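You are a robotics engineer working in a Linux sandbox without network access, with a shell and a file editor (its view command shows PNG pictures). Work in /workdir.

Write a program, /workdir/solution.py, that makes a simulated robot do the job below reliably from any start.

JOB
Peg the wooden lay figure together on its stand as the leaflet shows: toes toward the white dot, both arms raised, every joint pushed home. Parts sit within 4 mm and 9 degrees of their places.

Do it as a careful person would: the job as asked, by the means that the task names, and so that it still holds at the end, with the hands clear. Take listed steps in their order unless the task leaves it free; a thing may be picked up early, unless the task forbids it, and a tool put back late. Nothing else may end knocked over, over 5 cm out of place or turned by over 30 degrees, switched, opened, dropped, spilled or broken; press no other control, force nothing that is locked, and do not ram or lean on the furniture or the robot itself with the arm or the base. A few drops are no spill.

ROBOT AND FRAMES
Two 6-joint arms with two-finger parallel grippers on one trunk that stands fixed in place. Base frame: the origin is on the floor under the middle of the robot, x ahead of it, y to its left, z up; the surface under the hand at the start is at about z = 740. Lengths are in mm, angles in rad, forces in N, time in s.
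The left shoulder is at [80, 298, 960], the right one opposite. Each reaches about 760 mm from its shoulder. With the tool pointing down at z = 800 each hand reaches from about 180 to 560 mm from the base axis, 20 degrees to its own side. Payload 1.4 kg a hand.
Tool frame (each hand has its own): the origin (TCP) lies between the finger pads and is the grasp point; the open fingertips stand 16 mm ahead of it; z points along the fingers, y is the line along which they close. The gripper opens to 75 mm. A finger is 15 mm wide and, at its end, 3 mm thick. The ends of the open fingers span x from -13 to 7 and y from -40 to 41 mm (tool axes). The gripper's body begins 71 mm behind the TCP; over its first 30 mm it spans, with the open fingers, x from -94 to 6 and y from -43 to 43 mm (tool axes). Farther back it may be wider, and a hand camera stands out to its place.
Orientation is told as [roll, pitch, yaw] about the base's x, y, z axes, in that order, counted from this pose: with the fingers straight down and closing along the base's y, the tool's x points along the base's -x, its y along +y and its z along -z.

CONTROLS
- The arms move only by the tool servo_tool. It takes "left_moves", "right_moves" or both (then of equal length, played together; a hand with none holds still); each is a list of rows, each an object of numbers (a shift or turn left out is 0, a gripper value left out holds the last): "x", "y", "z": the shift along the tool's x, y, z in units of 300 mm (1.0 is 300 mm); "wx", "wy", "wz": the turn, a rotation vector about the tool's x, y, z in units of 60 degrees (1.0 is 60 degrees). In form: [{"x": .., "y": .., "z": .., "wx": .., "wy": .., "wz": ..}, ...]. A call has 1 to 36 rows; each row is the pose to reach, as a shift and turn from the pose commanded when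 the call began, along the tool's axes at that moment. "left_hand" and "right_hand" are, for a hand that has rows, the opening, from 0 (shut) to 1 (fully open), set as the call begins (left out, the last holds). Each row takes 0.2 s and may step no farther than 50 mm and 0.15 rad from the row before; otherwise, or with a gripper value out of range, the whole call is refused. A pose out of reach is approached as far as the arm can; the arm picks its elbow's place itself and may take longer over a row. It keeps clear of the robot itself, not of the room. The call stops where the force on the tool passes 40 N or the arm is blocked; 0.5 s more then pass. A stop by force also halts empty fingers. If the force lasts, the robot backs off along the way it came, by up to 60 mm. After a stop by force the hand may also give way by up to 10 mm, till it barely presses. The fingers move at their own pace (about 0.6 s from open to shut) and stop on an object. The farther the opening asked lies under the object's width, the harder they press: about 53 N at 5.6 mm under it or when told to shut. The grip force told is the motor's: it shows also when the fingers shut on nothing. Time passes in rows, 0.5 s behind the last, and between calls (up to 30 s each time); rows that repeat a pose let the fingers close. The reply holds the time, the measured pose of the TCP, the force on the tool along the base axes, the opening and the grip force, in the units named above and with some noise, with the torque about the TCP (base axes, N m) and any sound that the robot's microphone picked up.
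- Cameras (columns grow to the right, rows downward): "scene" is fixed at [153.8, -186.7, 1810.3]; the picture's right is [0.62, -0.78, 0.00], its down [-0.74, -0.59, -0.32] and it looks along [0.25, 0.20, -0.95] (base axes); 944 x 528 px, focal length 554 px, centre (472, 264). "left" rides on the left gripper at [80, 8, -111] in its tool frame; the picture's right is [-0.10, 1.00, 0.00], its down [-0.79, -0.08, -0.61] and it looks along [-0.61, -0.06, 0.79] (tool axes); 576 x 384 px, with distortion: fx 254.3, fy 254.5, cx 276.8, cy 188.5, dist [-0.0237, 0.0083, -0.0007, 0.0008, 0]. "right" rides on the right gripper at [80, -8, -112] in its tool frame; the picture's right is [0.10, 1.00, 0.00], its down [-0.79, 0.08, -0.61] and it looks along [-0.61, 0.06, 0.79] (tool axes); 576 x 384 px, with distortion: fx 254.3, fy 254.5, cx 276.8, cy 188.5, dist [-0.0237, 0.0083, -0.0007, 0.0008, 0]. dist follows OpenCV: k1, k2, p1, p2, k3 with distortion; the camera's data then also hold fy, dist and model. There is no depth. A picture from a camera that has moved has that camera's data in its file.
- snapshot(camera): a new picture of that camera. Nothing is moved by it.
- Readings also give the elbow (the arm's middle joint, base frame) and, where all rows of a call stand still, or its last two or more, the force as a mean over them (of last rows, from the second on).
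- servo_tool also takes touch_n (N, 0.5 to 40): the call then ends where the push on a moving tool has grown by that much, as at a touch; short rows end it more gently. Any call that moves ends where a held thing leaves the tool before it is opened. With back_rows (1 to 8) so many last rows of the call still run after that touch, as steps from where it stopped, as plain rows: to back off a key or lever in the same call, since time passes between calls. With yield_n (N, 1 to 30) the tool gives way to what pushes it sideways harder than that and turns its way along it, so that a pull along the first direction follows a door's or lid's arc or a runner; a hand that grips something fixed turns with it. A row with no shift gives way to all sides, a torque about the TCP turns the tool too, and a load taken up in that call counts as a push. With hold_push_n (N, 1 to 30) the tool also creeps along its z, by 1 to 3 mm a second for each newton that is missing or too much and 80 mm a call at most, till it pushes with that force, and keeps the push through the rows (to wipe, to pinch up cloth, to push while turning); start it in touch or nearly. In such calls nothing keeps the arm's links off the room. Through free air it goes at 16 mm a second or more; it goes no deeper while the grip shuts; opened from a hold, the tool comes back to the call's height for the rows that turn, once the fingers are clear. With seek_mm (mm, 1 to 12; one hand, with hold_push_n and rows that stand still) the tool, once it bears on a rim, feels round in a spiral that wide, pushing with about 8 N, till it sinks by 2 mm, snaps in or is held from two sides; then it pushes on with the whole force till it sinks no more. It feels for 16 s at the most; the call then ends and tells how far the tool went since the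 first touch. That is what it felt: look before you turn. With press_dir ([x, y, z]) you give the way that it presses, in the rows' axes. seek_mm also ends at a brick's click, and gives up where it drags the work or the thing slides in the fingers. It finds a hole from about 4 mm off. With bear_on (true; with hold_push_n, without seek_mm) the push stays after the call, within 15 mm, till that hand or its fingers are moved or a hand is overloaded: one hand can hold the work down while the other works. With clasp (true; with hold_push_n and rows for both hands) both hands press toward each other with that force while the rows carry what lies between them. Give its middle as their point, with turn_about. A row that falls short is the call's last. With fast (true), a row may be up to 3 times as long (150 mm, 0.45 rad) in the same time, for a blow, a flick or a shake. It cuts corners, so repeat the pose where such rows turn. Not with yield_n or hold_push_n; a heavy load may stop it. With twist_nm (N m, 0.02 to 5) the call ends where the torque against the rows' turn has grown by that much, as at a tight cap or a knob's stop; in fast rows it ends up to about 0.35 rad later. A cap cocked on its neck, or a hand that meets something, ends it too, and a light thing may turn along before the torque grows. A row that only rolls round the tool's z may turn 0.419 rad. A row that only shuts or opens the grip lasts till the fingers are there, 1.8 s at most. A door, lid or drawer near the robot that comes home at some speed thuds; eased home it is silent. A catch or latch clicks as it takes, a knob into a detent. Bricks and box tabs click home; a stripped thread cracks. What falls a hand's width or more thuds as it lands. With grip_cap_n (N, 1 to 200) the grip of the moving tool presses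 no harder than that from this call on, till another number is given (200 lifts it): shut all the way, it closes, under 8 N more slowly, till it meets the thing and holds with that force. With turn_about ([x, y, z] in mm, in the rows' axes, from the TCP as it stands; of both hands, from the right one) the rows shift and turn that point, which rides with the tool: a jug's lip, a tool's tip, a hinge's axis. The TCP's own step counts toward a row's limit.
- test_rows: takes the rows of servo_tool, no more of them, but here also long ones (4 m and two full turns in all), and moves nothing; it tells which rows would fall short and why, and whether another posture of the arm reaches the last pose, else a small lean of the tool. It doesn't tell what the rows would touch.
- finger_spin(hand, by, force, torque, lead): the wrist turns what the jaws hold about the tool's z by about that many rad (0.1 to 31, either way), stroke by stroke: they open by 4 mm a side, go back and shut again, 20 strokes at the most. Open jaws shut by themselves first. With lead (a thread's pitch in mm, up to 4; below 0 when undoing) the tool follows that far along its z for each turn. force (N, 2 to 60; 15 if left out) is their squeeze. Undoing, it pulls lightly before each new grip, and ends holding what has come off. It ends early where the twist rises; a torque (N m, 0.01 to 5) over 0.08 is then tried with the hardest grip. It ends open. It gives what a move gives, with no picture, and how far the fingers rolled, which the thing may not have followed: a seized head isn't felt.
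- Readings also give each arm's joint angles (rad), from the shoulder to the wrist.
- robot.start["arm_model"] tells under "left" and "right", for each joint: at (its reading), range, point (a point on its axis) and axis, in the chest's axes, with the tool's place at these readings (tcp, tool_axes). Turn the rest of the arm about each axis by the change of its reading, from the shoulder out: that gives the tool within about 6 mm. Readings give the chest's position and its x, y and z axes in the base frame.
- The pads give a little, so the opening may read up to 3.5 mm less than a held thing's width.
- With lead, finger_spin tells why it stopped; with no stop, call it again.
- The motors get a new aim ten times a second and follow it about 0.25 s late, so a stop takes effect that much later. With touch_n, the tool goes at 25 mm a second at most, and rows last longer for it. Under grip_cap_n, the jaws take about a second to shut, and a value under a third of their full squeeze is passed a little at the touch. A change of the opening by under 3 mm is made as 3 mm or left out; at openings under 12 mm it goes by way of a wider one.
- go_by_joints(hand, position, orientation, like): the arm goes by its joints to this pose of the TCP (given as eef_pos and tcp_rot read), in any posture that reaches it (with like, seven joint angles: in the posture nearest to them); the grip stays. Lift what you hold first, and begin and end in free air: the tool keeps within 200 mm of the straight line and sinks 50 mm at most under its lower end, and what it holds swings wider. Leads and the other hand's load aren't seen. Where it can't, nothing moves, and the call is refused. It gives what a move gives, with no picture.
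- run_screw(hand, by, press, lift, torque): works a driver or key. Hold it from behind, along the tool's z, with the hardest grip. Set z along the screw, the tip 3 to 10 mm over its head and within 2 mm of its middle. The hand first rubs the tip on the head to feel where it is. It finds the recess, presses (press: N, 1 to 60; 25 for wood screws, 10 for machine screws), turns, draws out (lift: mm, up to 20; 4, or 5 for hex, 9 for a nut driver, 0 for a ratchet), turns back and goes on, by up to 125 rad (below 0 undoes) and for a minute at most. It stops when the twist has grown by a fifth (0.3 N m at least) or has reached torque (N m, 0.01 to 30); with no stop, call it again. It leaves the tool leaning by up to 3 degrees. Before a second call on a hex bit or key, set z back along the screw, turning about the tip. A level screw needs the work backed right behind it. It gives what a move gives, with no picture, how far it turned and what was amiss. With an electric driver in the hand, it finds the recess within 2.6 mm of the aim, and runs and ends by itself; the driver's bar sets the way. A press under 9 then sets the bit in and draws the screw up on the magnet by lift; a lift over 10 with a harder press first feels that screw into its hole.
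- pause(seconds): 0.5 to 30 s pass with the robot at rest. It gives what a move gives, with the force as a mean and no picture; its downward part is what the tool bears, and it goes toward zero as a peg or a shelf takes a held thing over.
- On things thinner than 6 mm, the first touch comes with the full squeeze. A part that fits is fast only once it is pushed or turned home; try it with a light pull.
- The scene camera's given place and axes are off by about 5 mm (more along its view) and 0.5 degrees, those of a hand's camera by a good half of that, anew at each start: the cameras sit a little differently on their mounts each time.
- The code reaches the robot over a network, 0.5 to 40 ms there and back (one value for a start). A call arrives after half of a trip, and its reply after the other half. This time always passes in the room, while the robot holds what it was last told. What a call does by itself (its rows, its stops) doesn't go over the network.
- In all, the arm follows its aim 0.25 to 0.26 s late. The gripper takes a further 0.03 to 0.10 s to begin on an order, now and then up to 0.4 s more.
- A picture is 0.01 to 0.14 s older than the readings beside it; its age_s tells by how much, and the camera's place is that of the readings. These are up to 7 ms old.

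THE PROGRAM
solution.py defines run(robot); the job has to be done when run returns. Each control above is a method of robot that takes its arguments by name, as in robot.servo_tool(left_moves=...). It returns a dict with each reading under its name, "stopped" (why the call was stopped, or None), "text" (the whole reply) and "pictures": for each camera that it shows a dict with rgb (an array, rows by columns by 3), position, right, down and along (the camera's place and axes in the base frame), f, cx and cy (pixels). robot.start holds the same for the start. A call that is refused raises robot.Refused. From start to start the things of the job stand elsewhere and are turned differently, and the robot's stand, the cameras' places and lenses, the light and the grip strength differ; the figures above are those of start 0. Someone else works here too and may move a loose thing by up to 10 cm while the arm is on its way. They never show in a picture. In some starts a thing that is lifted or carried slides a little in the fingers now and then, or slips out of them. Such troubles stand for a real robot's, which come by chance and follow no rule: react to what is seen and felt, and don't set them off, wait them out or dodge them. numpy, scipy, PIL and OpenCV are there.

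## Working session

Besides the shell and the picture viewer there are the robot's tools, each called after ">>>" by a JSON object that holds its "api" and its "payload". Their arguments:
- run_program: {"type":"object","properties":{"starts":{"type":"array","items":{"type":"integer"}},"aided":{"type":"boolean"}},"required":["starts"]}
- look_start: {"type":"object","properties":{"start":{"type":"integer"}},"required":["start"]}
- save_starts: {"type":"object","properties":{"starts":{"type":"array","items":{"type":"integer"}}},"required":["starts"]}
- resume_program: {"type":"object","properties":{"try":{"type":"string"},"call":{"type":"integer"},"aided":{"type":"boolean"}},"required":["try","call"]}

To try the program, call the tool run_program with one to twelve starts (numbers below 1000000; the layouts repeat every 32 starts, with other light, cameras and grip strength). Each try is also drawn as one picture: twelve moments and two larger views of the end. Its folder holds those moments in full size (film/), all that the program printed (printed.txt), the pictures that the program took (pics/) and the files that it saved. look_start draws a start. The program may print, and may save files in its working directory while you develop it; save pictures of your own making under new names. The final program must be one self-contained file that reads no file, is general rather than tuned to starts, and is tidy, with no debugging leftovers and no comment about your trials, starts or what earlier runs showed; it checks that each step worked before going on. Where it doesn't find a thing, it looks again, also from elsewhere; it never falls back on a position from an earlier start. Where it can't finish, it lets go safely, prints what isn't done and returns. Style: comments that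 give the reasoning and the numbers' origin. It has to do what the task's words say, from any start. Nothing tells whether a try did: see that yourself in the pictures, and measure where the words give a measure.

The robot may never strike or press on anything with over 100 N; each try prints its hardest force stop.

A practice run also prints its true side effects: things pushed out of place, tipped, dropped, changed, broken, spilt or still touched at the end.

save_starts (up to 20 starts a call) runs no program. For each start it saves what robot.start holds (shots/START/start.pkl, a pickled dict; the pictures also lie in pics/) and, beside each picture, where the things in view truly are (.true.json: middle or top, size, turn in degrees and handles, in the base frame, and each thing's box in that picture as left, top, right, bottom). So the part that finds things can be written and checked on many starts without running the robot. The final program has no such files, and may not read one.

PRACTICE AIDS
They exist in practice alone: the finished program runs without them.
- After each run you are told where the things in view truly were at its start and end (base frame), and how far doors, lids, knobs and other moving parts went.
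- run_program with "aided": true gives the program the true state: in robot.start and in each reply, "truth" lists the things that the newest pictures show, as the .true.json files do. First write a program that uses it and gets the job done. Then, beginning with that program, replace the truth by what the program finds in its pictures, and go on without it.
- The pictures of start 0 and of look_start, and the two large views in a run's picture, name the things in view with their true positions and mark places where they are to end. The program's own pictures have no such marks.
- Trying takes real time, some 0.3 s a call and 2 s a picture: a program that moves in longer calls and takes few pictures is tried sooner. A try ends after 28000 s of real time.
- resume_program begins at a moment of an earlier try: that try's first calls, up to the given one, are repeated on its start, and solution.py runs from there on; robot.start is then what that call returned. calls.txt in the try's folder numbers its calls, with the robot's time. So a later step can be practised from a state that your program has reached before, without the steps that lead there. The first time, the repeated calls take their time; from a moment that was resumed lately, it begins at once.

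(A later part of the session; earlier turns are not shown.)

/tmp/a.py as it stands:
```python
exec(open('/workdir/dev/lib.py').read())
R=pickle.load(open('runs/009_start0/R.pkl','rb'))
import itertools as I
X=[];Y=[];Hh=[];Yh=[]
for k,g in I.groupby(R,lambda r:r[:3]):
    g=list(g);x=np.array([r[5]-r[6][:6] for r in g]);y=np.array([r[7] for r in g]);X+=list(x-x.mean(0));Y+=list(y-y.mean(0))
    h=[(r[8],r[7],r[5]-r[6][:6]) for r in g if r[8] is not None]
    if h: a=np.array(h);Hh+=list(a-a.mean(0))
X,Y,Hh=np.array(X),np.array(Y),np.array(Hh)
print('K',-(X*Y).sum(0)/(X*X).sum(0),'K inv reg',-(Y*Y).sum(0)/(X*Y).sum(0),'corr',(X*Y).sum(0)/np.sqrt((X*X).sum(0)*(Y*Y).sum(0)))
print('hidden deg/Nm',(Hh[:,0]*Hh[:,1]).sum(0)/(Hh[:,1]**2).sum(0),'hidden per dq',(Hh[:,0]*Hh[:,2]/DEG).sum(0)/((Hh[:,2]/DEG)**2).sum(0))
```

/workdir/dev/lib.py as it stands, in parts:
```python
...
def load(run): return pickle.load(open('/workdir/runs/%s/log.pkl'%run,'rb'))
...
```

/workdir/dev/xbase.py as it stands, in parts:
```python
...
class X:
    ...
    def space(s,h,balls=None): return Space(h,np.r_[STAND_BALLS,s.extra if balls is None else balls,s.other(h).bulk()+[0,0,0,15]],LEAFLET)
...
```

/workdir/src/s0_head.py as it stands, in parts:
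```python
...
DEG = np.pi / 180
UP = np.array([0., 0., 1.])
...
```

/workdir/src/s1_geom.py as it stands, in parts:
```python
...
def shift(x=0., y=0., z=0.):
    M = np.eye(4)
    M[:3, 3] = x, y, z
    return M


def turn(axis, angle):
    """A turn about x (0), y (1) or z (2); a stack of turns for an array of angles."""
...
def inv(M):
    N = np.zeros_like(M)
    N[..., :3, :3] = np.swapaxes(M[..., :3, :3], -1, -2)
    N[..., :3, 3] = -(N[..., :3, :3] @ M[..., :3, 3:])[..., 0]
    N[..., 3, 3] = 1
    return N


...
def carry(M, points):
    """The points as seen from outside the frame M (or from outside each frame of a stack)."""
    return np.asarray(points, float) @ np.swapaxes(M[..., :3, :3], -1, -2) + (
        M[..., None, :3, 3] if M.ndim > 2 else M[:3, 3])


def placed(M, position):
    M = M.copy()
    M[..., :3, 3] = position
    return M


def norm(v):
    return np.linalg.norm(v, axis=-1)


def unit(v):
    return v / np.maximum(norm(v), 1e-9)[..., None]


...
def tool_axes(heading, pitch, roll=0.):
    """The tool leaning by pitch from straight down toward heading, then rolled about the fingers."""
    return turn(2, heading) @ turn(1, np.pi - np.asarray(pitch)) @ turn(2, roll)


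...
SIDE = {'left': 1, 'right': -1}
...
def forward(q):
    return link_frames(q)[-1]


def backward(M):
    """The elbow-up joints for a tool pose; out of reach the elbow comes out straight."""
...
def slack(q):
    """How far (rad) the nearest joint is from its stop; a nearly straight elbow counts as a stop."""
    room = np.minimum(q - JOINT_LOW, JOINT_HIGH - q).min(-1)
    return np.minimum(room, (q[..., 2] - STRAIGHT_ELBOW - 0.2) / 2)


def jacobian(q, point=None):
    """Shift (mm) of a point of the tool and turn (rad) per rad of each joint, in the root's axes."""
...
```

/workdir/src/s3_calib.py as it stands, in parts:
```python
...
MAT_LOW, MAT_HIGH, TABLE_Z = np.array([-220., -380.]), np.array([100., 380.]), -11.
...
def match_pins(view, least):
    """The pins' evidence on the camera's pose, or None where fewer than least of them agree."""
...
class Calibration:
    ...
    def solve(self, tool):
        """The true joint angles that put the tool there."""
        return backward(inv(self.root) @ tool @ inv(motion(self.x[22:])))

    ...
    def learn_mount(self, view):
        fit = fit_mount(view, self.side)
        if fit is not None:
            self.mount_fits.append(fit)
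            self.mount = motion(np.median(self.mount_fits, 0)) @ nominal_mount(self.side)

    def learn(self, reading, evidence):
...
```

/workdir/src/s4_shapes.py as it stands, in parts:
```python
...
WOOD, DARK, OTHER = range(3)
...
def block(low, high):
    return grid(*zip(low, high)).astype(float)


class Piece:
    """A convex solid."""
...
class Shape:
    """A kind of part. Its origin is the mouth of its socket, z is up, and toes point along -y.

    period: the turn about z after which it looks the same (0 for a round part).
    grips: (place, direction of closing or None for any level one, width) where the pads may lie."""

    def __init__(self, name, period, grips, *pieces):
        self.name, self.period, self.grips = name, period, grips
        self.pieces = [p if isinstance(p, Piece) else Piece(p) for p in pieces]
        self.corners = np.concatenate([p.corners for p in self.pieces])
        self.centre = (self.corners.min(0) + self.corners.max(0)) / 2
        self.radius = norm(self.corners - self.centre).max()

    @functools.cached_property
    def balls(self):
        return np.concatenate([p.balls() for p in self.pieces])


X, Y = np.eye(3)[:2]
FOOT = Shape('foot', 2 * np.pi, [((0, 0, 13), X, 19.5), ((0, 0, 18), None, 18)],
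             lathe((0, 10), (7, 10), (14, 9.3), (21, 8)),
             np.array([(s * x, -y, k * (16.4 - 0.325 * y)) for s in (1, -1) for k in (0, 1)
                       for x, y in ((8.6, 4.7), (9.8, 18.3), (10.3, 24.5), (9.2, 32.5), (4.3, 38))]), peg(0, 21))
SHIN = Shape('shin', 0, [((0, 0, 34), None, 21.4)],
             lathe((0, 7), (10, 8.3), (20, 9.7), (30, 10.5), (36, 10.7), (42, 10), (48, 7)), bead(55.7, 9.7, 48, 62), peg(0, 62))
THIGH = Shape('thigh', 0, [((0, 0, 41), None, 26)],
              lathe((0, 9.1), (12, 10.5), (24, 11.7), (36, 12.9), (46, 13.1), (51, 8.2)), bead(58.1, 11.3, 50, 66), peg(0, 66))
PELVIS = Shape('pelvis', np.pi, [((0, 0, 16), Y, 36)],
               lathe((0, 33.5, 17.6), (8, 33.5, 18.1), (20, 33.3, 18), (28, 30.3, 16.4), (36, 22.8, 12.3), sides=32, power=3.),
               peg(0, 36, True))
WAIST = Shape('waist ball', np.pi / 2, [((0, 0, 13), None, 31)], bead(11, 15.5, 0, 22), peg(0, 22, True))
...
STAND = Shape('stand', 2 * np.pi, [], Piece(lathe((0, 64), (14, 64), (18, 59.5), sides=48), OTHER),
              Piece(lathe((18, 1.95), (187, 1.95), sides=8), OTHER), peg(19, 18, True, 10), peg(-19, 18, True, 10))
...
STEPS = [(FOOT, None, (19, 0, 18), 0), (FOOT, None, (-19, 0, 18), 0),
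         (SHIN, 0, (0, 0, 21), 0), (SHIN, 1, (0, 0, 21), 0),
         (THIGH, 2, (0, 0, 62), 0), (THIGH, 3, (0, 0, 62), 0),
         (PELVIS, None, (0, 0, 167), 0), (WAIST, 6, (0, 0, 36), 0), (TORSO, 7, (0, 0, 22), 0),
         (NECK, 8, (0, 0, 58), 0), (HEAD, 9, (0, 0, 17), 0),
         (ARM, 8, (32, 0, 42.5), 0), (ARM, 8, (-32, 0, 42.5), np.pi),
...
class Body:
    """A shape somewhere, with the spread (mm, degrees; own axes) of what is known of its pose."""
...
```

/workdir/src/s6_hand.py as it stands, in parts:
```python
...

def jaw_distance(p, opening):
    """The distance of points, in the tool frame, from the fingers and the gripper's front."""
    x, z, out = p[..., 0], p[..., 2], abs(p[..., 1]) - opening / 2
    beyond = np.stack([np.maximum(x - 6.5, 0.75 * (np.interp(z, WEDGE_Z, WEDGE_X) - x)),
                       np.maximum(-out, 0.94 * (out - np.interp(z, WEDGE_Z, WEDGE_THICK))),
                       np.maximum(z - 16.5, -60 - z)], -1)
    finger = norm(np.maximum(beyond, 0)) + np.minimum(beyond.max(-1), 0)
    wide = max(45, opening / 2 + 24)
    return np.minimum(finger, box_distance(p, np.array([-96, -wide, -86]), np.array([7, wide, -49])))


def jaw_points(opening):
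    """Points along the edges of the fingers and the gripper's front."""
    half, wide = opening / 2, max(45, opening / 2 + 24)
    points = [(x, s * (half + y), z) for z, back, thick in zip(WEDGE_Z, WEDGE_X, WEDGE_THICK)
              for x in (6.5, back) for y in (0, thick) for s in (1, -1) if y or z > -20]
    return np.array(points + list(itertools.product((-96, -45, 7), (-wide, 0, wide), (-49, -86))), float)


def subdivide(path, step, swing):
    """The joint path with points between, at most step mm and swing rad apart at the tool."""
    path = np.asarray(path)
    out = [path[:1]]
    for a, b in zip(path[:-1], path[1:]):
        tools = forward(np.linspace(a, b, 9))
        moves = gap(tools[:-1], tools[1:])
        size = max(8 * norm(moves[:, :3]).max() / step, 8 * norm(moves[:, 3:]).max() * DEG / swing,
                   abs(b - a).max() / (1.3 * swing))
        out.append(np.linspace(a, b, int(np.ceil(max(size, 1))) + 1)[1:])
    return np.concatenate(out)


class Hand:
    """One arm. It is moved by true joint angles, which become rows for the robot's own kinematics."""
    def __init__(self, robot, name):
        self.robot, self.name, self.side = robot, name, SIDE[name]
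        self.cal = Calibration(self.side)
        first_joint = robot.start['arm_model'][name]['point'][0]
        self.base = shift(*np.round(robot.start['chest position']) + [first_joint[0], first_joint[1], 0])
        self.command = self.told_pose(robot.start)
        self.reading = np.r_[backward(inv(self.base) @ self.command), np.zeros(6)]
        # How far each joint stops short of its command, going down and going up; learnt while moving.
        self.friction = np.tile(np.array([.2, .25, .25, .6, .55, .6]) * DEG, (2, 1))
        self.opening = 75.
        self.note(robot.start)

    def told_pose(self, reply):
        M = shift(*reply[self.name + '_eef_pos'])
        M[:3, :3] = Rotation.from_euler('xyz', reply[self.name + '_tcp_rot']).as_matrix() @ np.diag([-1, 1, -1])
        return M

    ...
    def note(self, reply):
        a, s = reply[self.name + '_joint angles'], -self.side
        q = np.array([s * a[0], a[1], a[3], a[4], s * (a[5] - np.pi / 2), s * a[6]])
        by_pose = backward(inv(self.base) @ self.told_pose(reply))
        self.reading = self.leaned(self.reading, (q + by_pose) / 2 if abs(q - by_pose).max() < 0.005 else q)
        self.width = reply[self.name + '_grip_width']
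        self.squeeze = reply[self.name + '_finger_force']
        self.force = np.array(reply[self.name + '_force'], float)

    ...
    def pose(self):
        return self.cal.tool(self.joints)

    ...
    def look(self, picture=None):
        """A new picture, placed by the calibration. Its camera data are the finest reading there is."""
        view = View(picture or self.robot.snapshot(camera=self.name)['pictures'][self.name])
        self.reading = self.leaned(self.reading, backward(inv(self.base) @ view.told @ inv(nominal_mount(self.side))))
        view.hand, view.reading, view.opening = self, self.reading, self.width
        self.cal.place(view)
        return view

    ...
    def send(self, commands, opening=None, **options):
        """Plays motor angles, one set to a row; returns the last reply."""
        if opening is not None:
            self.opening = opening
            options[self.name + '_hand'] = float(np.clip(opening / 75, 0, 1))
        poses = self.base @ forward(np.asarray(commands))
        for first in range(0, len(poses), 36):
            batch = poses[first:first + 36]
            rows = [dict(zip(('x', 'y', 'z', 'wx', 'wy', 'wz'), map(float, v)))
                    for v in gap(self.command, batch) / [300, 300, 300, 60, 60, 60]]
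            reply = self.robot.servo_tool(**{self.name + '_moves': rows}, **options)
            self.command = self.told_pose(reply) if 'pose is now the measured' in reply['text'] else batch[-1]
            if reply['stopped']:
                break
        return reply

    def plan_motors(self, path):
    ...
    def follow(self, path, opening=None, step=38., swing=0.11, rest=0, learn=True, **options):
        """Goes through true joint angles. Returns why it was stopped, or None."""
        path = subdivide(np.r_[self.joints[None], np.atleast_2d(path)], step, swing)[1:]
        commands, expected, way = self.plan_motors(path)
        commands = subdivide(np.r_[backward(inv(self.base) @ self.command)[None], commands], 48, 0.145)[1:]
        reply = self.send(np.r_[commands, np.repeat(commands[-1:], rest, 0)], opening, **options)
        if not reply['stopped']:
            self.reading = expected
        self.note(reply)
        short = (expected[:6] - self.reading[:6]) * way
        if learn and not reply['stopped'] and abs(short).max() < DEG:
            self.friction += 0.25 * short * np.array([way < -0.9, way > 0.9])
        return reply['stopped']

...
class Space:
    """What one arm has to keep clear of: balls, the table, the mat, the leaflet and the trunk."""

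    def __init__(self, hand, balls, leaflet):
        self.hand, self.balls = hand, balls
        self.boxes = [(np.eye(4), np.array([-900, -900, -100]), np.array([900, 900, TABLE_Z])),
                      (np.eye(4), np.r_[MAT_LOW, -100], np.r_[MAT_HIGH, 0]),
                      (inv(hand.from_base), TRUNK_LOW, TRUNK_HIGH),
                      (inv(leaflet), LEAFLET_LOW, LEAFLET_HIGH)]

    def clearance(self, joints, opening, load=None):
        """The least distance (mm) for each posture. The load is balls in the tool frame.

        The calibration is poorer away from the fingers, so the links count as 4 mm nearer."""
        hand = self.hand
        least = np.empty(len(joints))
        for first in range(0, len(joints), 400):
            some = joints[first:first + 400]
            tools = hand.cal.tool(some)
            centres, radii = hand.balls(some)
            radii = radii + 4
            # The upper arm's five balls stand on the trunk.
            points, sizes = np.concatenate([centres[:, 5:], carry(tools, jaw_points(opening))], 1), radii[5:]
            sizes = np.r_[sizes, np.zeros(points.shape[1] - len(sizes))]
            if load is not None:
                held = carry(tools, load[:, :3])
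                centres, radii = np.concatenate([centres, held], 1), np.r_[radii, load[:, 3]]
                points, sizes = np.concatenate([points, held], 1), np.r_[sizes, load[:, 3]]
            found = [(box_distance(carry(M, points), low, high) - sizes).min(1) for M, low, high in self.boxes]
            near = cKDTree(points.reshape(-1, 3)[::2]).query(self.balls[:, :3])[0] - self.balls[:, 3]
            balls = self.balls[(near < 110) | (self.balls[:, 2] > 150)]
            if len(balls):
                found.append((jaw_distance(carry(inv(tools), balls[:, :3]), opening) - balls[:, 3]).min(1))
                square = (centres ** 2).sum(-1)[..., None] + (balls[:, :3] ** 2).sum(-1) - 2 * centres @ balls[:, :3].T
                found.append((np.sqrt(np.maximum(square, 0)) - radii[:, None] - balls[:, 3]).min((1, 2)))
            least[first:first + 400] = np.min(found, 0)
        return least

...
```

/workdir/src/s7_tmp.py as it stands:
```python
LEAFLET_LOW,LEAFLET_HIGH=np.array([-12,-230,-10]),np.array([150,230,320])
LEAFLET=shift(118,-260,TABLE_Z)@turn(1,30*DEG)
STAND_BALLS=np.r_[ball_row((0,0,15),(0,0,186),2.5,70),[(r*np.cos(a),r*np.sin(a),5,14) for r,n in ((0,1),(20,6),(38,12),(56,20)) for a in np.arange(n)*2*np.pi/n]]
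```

```bash
cd /workdir; sed -n 11,32p runs/009_start0/out.txt | cut -c1-200; sed -i 's/008_start0/009_start0/' /tmp/a.py; python3 /tmp/a.py
```

```text
left 0 48 11.846877439198472 [-140.  260.   45.]
0 0 F [0.6, 1.1, 1.7] tau [ 0.33 -0.67 -0.68 -0.42 -0.2   0.06] dq [ 0.1  -0.1   0.23  1.4   0.02 -0.  ] at [ 3.07  1.13 -1.74] []
4 0 F [0.0, 0.1, 9.2] tau [ 0.05 -2.73 -1.85 -1.43 -0.04  0.01] dq [ 0.01  0.25  0.21  4.11  0.04 -0.03] at [ 2.34  0.87 -2.39] []
8 0 F [-0.7, -0.3, 10.5] tau [-0.04 -3.05 -1.84 -1.56  0.02 -0.02] dq [ 0.04  0.25  0.41  6.96  0.03 -0.05] at [ 1.31  0.75 -3.79] []
12 0 F [0.0, -0.7, 15.1] tau [-0.22 -4.54 -3.04 -2.39  0.1   0.  ] dq [-0.07  0.54  0.45  9.64  0.01 -0.09] at [-0.44  0.49 -5.19] []
16 0 F [1.4, -0.7, 17.1] tau [-0.26 -5.36 -4.   -2.94  0.12 -0.01] dq [ 0.03  0.73  0.41 12.69  0.09 -0.1 ] at [-2.35  0.09 -6.24] []
20 0 F [0.5, -0.2, 17.8] tau [-0.09 -5.48 -3.85 -2.96  0.04  0.03] dq [-0.    0.91  0.73 15.52  0.12 -0.2 ] at [-2.36  0.09 -6.25] ["left hand out of reach, approached as far as the arm can: row 1 (ro
24 0 F [0.7, 0.1, 18.4] tau [ 0.01 -5.67 -4.04 -3.07 -0.02  0.02] dq [ 0.    1.08  0.86 18.34  0.15 -0.24] at [-2.36  0.09 -6.25] ["left hand out of reach, approached as far as the arm can: row 1 (row
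16 0 F [-0.4, -0.3, 12.3] tau [-0.05 -3.58 -2.28 -1.83  0.01 -0.02] dq [ 0.05  0.84  0.95 12.89  0.15 -0.3 ] at [ 1.15  0.5  -4.17] []
8 0 F [0.1, 0.6, 5.8] tau [ 0.15 -1.74 -1.23 -0.92 -0.09  0.07] dq [ 0.06  0.63  0.27  7.8   0.15 -0.17] at [ 3.47  0.77 -1.73] []
0 0 F [-0.4, 0.4, 2.0] tau [ 0.14 -0.5  -0.22 -0.21 -0.08  0.04] dq [ 0.02  0.3   0.32  4.19  0.07 -0.11] at [14.75  2.01  7.62] []
left -1.3 45 24.02450749087587 [-60. 100.  45.]
0 0 F [0.5, 0.4, -1.2] tau [ 0.23  0.45  0.17 -0.01 -0.13 -0.02] dq [-0.    3.    0.15  0.71  0.51 -0.22] at [26.    3.67 37.91] []
4 0 F [2.0, 1.0, -1.5] tau [ 0.69  0.35 -0.29 -0.35 -0.3   0.03] dq [-0.06  3.21 -0.29  1.54  0.31 -0.25] at [31.72 10.16 52.44] []
8 0 F [1.8, 0.3, -0.6] tau [ 0.29 -0.   -0.48 -0.38 -0.12  0.09] dq [ 0.13  3.41 -0.54  2.54  0.58 -0.41] at [33.93 21.24 63.08] []
12 0 F [2.6, -0.2, -1.3] tau [ 0.1   0.17 -0.6  -0.56 -0.07  0.15] dq [-0.    3.34 -0.27  2.14  0.52 -0.83] at [28.26 35.05 70.06] []
16 0 F [3.1, 0.5, 0.0] tau [ 0.4  -0.4  -1.13 -0.76 -0.15  0.18] dq [ 0.07  3.61 -0.85  2.82  0.77 -0.88] at [15.4  50.73 73.65] []
20 0 F [2.3, 0.6, -1.6] tau [ 0.35  0.3  -0.41 -0.5  -0.17  0.11] dq [-0.1   3.33 -0.45  2.3   0.37 -0.96] at [-2.67 64.68 75.62] []
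24 0 F [2.5, 0.2, -0.9] tau [ 0.15  0.02 -0.68 -0.59 -0.03  0.14] dq [ 0.13  3.5  -0.67  2.58  0.68 -0.66] at [-21.11  77.35  77.58] []
16 0 F [1.4, 1.1, -0.2] tau [ 0.41 -0.08 -0.42 -0.32 -0.21  0.11] dq [ 0.14  3.56 -0.94  2.68  0.72 -0.5 ] at [-26.97  82.79  85.52] []
8 0 F [3.2, 0.0, -0.6] tau [ 0.11 -0.08 -0.93 -0.73 -0.04  0.14] dq [ 0.17  3.44 -0.77  1.77  0.68 -0.36] at [-29.25  84.84  97.45] []
0 0 F [3.1, 0.1, 0.5] tau [ 0.15 -0.37 -1.13 -0.72 -0.03  0.13] dq [ 0.28  3.69 -1.04  1.94  0.9  -0.07] at [-25.02  85.75 114.22] []
K [ 36.63 282.55 114.27  11.39  -7.2    5.62] K inv reg [ 366.46  360.59  621.39   13.22 -173.06   29.24] corr [-0.32 -0.89 -0.43 -0.93  0.2  -0.44]
hidden deg/Nm [-0.15  0.01 -0.01  0.17  0.61 -0.35] hidden per dq [0.21 0.12 0.01 0.03 0.02 0.05]
```

```bash
cd /workdir; sed -n 17,18p runs/009_start0/out.txt | cut -c130-900; tail -3 runs/009_start0/out.txt | cut -c1-900; python3 - <<'E'
import pickle,numpy as np
np.set_printoptions(precision=1,suppress=True)
for r in pickle.load(open('/workdir/runs/009_start0/R.pkl','rb'))[3:8]: print(np.degrees(r[5]),np.degrees(r[6][:6]))
E
```

```text
] ["left hand out of reach, approached as far as the arm can: row 1 (row 1: the arm would meet the robot's body; short by 16.0 mm and 0.052 rad)"]
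 ["left hand out of reach, approached as far as the arm can: row 1 (row 1: the arm would meet the robot's body; short by 14.0 mm and 0.052 rad)"]
24 0 F [1.3, 0.6, 26.0] tau [ -0.07 -10.43  -7.33  -4.5   -0.06   0.04] dq [-0.08  1.65  0.46 19.16  0.61 -0.01] at [-28.71  -1.88 -15.02] []
16 0 F [1.0, -0.5, 21.6] tau [-0.44 -8.49 -5.81 -3.61  0.11  0.04] dq [-0.05  1.13  0.3  14.63  0.41 -0.05] at [-27.64  -1.06 -12.9 ] []
8 0 F [0.4, 0.4, 13.9] tau [ 0.05 -5.53 -3.84 -2.41 -0.08  0.06] dq [-0.15  0.84 -0.04  9.85  0.16 -0.04] at [-23.46   2.09  -7.24] []
[  7.   22.3 162.4 -42.    0.4   3.8] [  7.1  21.7 161.9 -51.6   0.4   3.9]
[  7.1  22.5 162.5 -38.8   0.5   3.7] [  7.1  21.8 162.1 -51.5   0.4   3.8]
[  7.1  22.7 162.9 -36.    0.5   3.6] [  7.1  21.8 162.1 -51.5   0.4   3.8]
[  7.1  22.9 163.  -33.1   0.5   3.6] [  7.1  21.8 162.1 -51.5   0.4   3.8]
[  7.1  22.5 162.7 -38.8   0.5   3.6] [  7.   21.7 161.8 -51.7   0.3   3.9]
```

```bash
cd /workdir; rm src/s7_tmp.py
python3 - <<'E'
s=open('/workdir/src/s6_hand.py').read()
s=s.replace('''def subdivide(path''','''@functools.cache
def jaw_shape(opening, whole):
    """The gripper as it hides things in pictures: its fingers and front, or the whole of it."""
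    points = jaw_points(opening)
    pieces = [points[(points[:, 1] * s > 0) & (points[:, 2] > -45)] for s in (1, -1)]
    pieces.append(points[points[:, 2] < -45])
    if whole:
        pieces += [block((-80, -34, -215), (-10, 34, -86)), block((-10, -25, -138), (102, 25, -100))]
    return Shape('gripper', 0, [], *[Piece(corners, OTHER) for corners in pieces])


def give(joints, point, force):
    """How far the commands must lie beyond the joints to press with a force (N, root's axes) at a point."""
    return (force @ jacobian(joints, point)[..., :3, :]) / 1000 / STIFFNESS


def subdivide(path''',1)
s=s.replace('''

def jaw_distance''','''
# N m per rad between a command and its motor, from pressing on the mat: the wrist is very soft.
STIFFNESS = np.array([380., 400, 330, 12, 12, 12])


def jaw_distance''',1)
s=s.replace('''        poses = self.base @ forward(np.asarray(commands))
''','''        commands = subdivide(np.r_[backward(inv(self.base) @ self.command)[None], commands], 48, 0.145)[1:]
        poses = self.base @ forward(commands)
''')
s=s.replace('''        commands = subdivide(np.r_[backward(inv(self.base) @ self.command)[None], commands], 48, 0.145)[1:]
        reply = self.send(np.r_''','''        reply = self.send(np.r_''')
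s=s.replace('''            if reply['stopped']:
                break
        return reply
''','''            if 'out of reach' in reply['text'] and not reply['stopped']:
                self.command, self.astray = self.told_pose(reply), True
                reply['stopped'] = 'out of reach'
            if reply['stopped']:
                break
        return reply

    def anchor(self):
        """Rows count from the commanded pose, which is not told after a row fell short. This sets it."""
        self.astray = False
        angles = Rotation.from_matrix(self.command[:3, :3] @ np.diag([-1, 1, -1])).as_euler('xyz')
        try:
            self.note(self.robot.go_by_joints(hand=self.name, position=self.command[:3, 3].tolist(),
                                              orientation=angles.tolist(), like=self.angles))
        except self.robot.Refused:
            self.astray = True
''')
s=s.replace("        self.opening = 75.\n","        self.opening, self.astray = 75., False\n")
s=s.replace("        self.width = reply[","        self.angles = list(a)\n        self.width = reply[")
s=s.replace('''    def __init__(self, hand, balls, leaflet):''','''    def __init__(self, hand, balls, leaflet):''')
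s=s.replace('''            near = cKDTree''','''            out = norm(points[..., :2])
            found += [(np.maximum(out - radius, points[..., 2] - top) - sizes).min(1) for radius, top in STAND_TIERS]
            near = cKDTree''')
s=s.replace('''# N m per rad between''','''# The stand's disc and the ring of blocks that hold it: radius and height.
STAND_TIERS = ((65, 18), (84, 8))
LEAFLET_LOW, LEAFLET_HIGH = np.array([-12, -230, -10]), np.array([150, 230, 320])
LEAFLET = shift(123, -260, TABLE_Z) @ turn(1, 30 * DEG)
# N m per rad between''')
open('/workdir/src/s6_hand.py','w').write(s)
E
cat > src/s7_plan.py <<'E'
# ---------------------------------------------------------------------------------------------
# Choosing a grasp that serves where a part is and where it has to go
# ---------------------------------------------------------------------------------------------

HEADINGS = np.arange(24) * 15 * DEG
# Where a part's grip lies on the pads (x and z in the tool frame), and what that costs: low parts
# need the very tip, which holds less well.
PADS = ((-4, 4, 0.), (0, 9, 0.5), (2, 12, 1.2))
# The fingers are this much wider than the part when they come to take it, and when they leave it.
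TAKE_ROOM, LEAVE_ROOM = 20., 10.
FIRM_PUSH = 27.


@functools.cache
def grasps(shape):
    """Tool poses in the part's frame by variant and heading, each variant's width, and their costs."""
    tools, widths, costs = [], [], []
    for (rank, (place, closing, width)), (x, z, cost), pitch in itertools.product(
            enumerate(shape.grips), PADS, np.arange(-60, 121, 7.5) * DEG):
        G = shift(*place) @ tool_axes(HEADINGS, pitch) @ shift(-x, 0, -z)
        fits = jaw_distance(carry(inv(G), shape.corners), width).min(1) > -1.2
        if closing is not None:
            fits &= abs(G[:, :3, 1] @ closing) > 0.99
        tools.append(G)
        widths.append(width)
        costs.append(np.where(fits, cost + rank, np.inf))
    return np.array(tools), np.array(widths), np.array(costs)


def backed(tools, distance):
    """The tool drawn back from a part, halfway between upward and along the fingers."""
    return placed(tools, tools[..., :3, 3] + distance * unit(UP - tools[..., :3, 2]))


class Station:
    """What each grasp of a part costs one hand at one pose. Reach is worked out for all of them at
    once, clearance only for those that come into question."""

    def __init__(self, space, body, seat=False):
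        self.space, self.hand, self.body, self.seat = space, space.hand, body, seat
        tools, self.widths, costs = grasps(body.shape)
        self.tools = body.pose @ tools
        self.cost, self.checked = np.full(costs.shape, np.inf), np.zeros(costs.shape, bool)
        usable = np.isfinite(costs) & (self.tools[..., 2, 2] < 0.3)
        cal = self.hand.cal
        joints = cal.solve(self.tools[usable])
        room, cost = slack(joints), costs[usable] / 2
        if seat:
            # A push needs room for the commands, and the less it loads the soft wrist the better.
            beyond = give(joints, carry(inv(cal.root), body.pose[:3, 3]), -FIRM_PUSH * UP)
            room = np.minimum(room, slack(joints + beyond) + 0.05)
            cost = cost + 5 * norm(beyond)
        self.cost[usable] = np.where(room > 0.06, cost + 6 * np.maximum(0.35 - room, 0), np.inf)

    def check(self, variants, headings):
        """Adds the cost of tight places on the way to these grasps and up from them."""
        fresh = np.zeros_like(self.checked)
        fresh[variants, headings] = True
        fresh &= ~self.checked
        self.checked |= fresh
        for width in np.unique(self.widths[fresh.any(1)]):
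            some = fresh & (self.widths == width)[:, None]
            opening = min(width + (LEAVE_ROOM if self.seat else TAKE_ROOM), 75)
            tools = self.tools[some]
            way = np.stack([backed(tools, d) for d in (0, 12, 28, 50)] + [shift(z=z) @ tools for z in (16, 34)], 1)
            joints = self.hand.cal.solve(way)
            room = self.space.clearance(joints.reshape(-1, 6), opening).reshape(len(tools), -1).min(1)
            own = self.body.balls
            by_itself = (jaw_distance(carry(inv(way[:, :4]), own[:, :3]), opening) - own[:, 3]).min((1, 2))
            fine = (room > 2) & (by_itself > 1) & (slack(joints).min(1) > 0.03)
            self.cost[some] += np.where(fine, 0.04 * np.maximum(10 - room, 0) ** 2, np.inf)


def match(source, goal, thorough=True):
    """The cheapest grasp for both stations: cost, variant, heading, and the goal's turn about its z."""
    period = source.body.shape.period
    turns = np.arange(0, 24, max(round(period / HEADINGS[1]), 1))
    while True:
        total = source.cost[:, :, None] + goal.cost[:, (np.arange(24)[:, None] + turns) % 24]
        best = np.argpartition(total, range(60) if thorough else 0, axis=None)[:60]
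        best = best[np.isfinite(total.flat[best])]
        if not len(best):
            return np.inf, None, None, None
        k, a, m = np.unravel_index(best, total.shape)
        b = (a + turns[m]) % 24
        if not thorough or source.checked[k[0], a[0]] and goal.checked[k[0], b[0]]:
            return total.flat[best[0]], k[0], a[0], HEADINGS[turns[m[0]]]
        source.check(k, a)
        goal.check(k, b)


E
cat > dev/offline.py <<'E'
exec(open('/workdir/dev/lib.py').read())
import json
def things(s):
    seen={}
    for c in ['scene','left','right']:
        for t in json.load(open('/workdir/shots/%d/pics/000_%s.true.json'%(s,c)))['things']: seen[(t['name'],tuple(t['centre']))]=t
    return list(seen.values())
class FakeRobot:
    start=pickle.load(open('/workdir/shots/0/start.pkl','rb'))
def fake_hands(sx,sy):
    H=[Hand(FakeRobot,n) for n in SIDE]
    for h in H: h.cal.first_root=shift(60-sx,300*h.side-sy,960-751)
    return H
def slot_poses():
    F=turn(2,-np.pi/2);P=[]
    for sh,par,off,yaw in STEPS: P.append((F if par is None else P[par])@shift(*off)@turn(2,yaw))
    return F,P
E
cat > /tmp/a.py <<'E'
exec(open('/workdir/dev/offline.py').read())
F,P=slot_poses()
for sx,sy in ((460,-100),(460,20),(510,80),(570,20),(570,140)):
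    H=fake_hands(sx,sy);print(sx,sy);t=time.time()
    for i,st in enumerate(STEPS):
        balls=np.concatenate([Body(STAND,F).balls]+[Body(STEPS[j][0],P[j]).balls for j in range(i)]);out=[]
        for h in H:
            sp=Space(h,balls,LEAFLET);g=Station(sp,Body(st[0],P[i]),True);best=(np.inf,)
            for yaw in np.arange(0,st[0].period or .1,np.pi/6):
                src=Station(sp,Body(st[0],shift(-90,200*h.side,0)@turn(2,yaw)));m=match(src,g)
                if m[0]<best[0]: best=m
            if best[0]<np.inf:
                c,k,a,tu=best;T=g.tools[k,(a+round(tu/HEADINGS[1]))%24];q=h.cal.solve(T)
                out.append('%4.1f k%d p%3.0f h%4.0f'%(c,k//25,-60+7.5*(k%25),np.arctan2(-T[0,1],T[1,1])/DEG))
            else: out.append('-'*18)
        print('  %-8s'%st[0].name[:8],' | '.join(out),end='\n' if i%2 else '    ')
    print(time.time()-t)
E
python3 /tmp/a.py
```

```text
460 -100
  foot     ------------------ |  5.9 k5 p 52 h  60      foot      4.6 k5 p 52 h -90 |  7.0 k5 p 52 h -60
  shin      3.7 k1 p-38 h  75 |  1.2 k0 p-22 h -75      shin      2.5 k0 p-22 h  75 |  1.7 k1 p-15 h 120
  thigh     1.5 k0 p 52 h -90 |  0.2 k0 p 15 h  90      thigh     1.2 k0 p 38 h -75 |  0.8 k1 p 15 h  90
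  pelvis    2.5 k1 p 52 h -90 |  1.4 k1 p 22 h  90      waist ba  3.2 k2 p 45 h -60 |  2.0 k2 p 22 h  60
  torso     2.4 k0 p 52 h -90 |  1.3 k0 p 52 h  90      neck      4.3 k2 p 52 h -60 |  3.4 k2 p 38 h  -0
  head      2.3 k0 p 52 h -45 |  1.4 k0 p 45 h  60      arm      ------------------ | ------------------
  arm       5.7 k5 p 52 h -90 | ------------------      forearm  ------------------ |  2.6 k2 p 38 h  45
  forearm   3.0 k2 p 45 h -60 |  2.9 k2 p 45 h  60      hand     ------------------ |  3.8 k5 p 45 h  -0
  hand      4.6 k4 p 52 h  -0 |  4.1 k5 p 52 h  -0    9.576107740402222
460 20
  foot     ------------------ |  6.1 k5 p 52 h  60      foot      4.5 k5 p 52 h -90 | ------------------
  shin      2.2 k1 p-38 h  75 |  1.6 k0 p-22 h -75      shin      1.2 k0 p-22 h  75 |  5.5 k2 p -8 h 150
  thigh     1.3 k0 p 52 h-105 |  0.7 k0 p 22 h  75      thigh     0.5 k0 p 22 h -90 |  1.7 k1 p 30 h  75
  pelvis    1.9 k1 p 30 h -90 |  2.2 k1 p 38 h  90      waist ba  2.4 k2 p 30 h -60 |  2.7 k2 p 38 h  75
  torso     1.4 k0 p 52 h -90 |  1.4 k0 p 52 h  90      neck      3.5 k2 p 45 h  -0 |  3.7 k2 p 52 h  -0
  head      1.6 k0 p 52 h -75 |  1.8 k0 p 52 h  75      arm      ------------------ |  4.1 k2 p 52 h  90
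  arm       4.2 k2 p 52 h -90 | ------------------      forearm   3.3 k2 p 52 h -30 |  2.6 k2 p 38 h  45
  forearm   2.6 k2 p 38 h -45 |  3.6 k2 p 52 h  30      hand     ------------------ |  3.9 k5 p 52 h  -0
  hand      4.0 k5 p 52 h  -0 | ------------------    7.671581268310547
510 80
  foot     ------------------ |  6.2 k5 p 52 h  60      foot      4.4 k5 p 52 h -90 | ------------------
  shin      2.8 k1 p-38 h  75 |  1.9 k0 p 60 h  90      shin      1.5 k0 p-22 h  75 | ------------------
  thigh     1.3 k0 p 52 h -90 |  1.4 k0 p 45 h  75      thigh     0.8 k0 p 30 h -75 |  3.3 k1 p 60 h  90
  pelvis    2.3 k1 p 52 h -90 |  3.4 k1 p 52 h  90      waist ba  2.7 k2 p 30 h -45 |  3.4 k2 p 52 h  60
  torso     2.7 k0 p-45 h  90 | ------------------      neck      3.6 k2 p 45 h  -0 |  4.8 k2 p 52 h  45
  head      1.6 k0 p 52 h -60 |  3.3 k1 p 60 h  45      arm      ------------------ | ------------------
  arm      ------------------ | ------------------      forearm   3.3 k2 p 52 h -30 |  3.1 k2 p 52 h  60
  forearm   2.7 k2 p 38 h -30 | ------------------      hand     ------------------ | ------------------
  hand      4.0 k4 p 45 h  -0 | ------------------    6.177200555801392
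570 20
  foot     ------------------ |  6.1 k5 p 52 h  60      foot      5.1 k5 p 52 h -90 | ------------------
  shin      3.7 k1 p-38 h  90 |  2.0 k0 p 60 h  75      shin      1.9 k0 p 60 h -75 | ------------------
  thigh     1.6 k0 p 52 h -75 |  1.7 k0 p 60 h  75      thigh     1.5 k0 p 52 h -75 |  4.7 k2 p 68 h  90
  pelvis   ------------------ | ------------------      waist ba  3.3 k2 p 52 h -60 |  3.6 k2 p 52 h  45
  torso    ------------------ | ------------------      neck      4.7 k2 p 52 h -30 | ------------------
  head      3.2 k1 p 60 h -15 |  3.6 k1 p 60 h  30      arm      ------------------ | ------------------
  arm      ------------------ | ------------------      forearm  ------------------ |  3.4 k2 p 52 h  30
  forearm   3.2 k2 p 52 h -45 | ------------------      hand     ------------------ | ------------------
  hand     ------------------ | ------------------    5.278072118759155
570 140
  foot     ------------------ |  6.6 k5 p 52 h  60      foot      5.1 k5 p 52 h -90 | ------------------
  shin      3.0 k1 p-38 h  90 |  2.8 k0 p 60 h  75      shin      1.8 k0 p 60 h -75 | ------------------
  thigh     1.4 k0 p 52 h -75 |  2.7 k0 p 60 h  60      thigh     1.3 k0 p 45 h -75 | ------------------
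  pelvis   ------------------ | ------------------      waist ba  3.0 k2 p 45 h -60 | ------------------
  torso    ------------------ | ------------------      neck      4.0 k2 p 52 h  -0 | ------------------
  head      1.9 k0 p 52 h  -0 | ------------------      arm      ------------------ | ------------------
  arm      ------------------ | ------------------      forearm   3.4 k2 p 52 h -30 | ------------------
  forearm   3.0 k2 p 52 h  30 | ------------------      hand     ------------------ | ------------------
  hand      4.2 k5 p 52 h  -0 | ------------------    5.022217750549316
```

```bash
cd /workdir; cat > /tmp/a.py <<'E'
exec(open('/workdir/dev/offline.py').read())
class R: pass
for s in range(16):
    r=R();r.start=pickle.load(open('shots/%d/start.pkl'%s,'rb'));out=[]
    for n in SIDE:
        h=Hand(r,n);v=h.look(r.start['pictures'][n]);h.cal.learn_mount(v);h.cal.place(v);ev=match_pins(v,5)
        if ev: h.cal.learn(v.reading,ev);out.append(np.round(inv(h.from_base)[:2,3]).tolist())
    T=things(s);print(s,out,'x',min(t['centre'][0] for t in T),max(t['centre'][0] for t in T),'y',min(t['centre'][1] for t in T),max(t['centre'][1] for t in T),r.start['chest position'],r.start['arm_model']['left']['point'][0])
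E
python3 /tmp/a.py
```

```text
0 [[497.0, 68.0], [508.0, 72.0]] x 301.0 635.0 y -266.0 443.0 [-0.1, -0.0, 960.0] [60.0, 300.0, -40.9]
1 [] x 374.0 694.0 y -240.0 459.0 [-0.2, -0.0, 959.7] [60.0, 300.0, -40.9]
2 [[573.0, 87.0]] x 340.0 710.0 y -291.0 482.0 [-0.0, -0.0, 960.0] [60.0, 300.0, -40.9]
3 [[568.0, 91.0]] x 340.0 696.0 y -263.0 451.0 [0.1, 0.1, 959.9] [60.0, 300.0, -40.9]
4 [[442.0, 70.0], [455.0, 77.0]] x 252.0 593.0 y -269.0 453.0 [-0.0, -0.1, 959.9] [60.0, 300.0, -40.9]
5 [[415.0, -70.0], [416.0, -80.0]] x 207.0 567.0 y -419.0 249.0 [0.1, -0.1, 959.7] [60.0, 300.0, -40.9]
6 [[413.0, 80.0], [399.0, 80.0]] x 201.0 550.0 y -295.0 445.0 [0.1, 0.2, 960.0] [60.0, 300.0, -40.9]
7 [[486.0, -29.0], [502.0, -10.0]] x 324.0 643.0 y -393.0 349.0 [-0.1, -0.1, 960.0] [60.0, 300.0, -40.9]
8 [[545.0, 65.0], [544.0, 88.0]] x 354.0 704.0 y -237.0 432.0 [0.1, -0.0, 960.1] [60.0, 300.0, -40.9]
9 [[439.0, 19.0], [461.0, 28.0]] x 225.0 602.0 y -313.0 400.0 [-0.0, 0.0, 960.1] [60.0, 300.0, -40.9]
10 [[573.0, -114.0], [557.0, -115.0]] x 318.0 702.0 y -438.0 252.0 [-0.0, 0.1, 959.8] [60.0, 300.0, -40.9]
11 [[556.0, -18.0], [556.0, -8.0]] x 354.0 700.0 y -388.0 363.0 [-0.0, -0.2, 960.0] [60.0, 300.0, -40.9]
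12 [[497.0, 67.0]] x 327.0 648.0 y -259.0 440.0 [-0.0, 0.0, 960.0] [60.0, 300.0, -40.9]
13 [] x 298.0 653.0 y -332.0 330.0 [-0.0, 0.2, 960.0] [60.0, 300.0, -40.9]
14 [[551.0, -24.0], [553.0, -21.0]] x 365.0 697.0 y -344.0 339.0 [0.1, -0.1, 960.0] [60.0, 300.0, -40.9]
15 [[513.0, 74.0]] x 291.0 643.0 y -281.0 422.0 [-0.1, -0.0, 960.0] [60.0, 300.0, -40.9]
```

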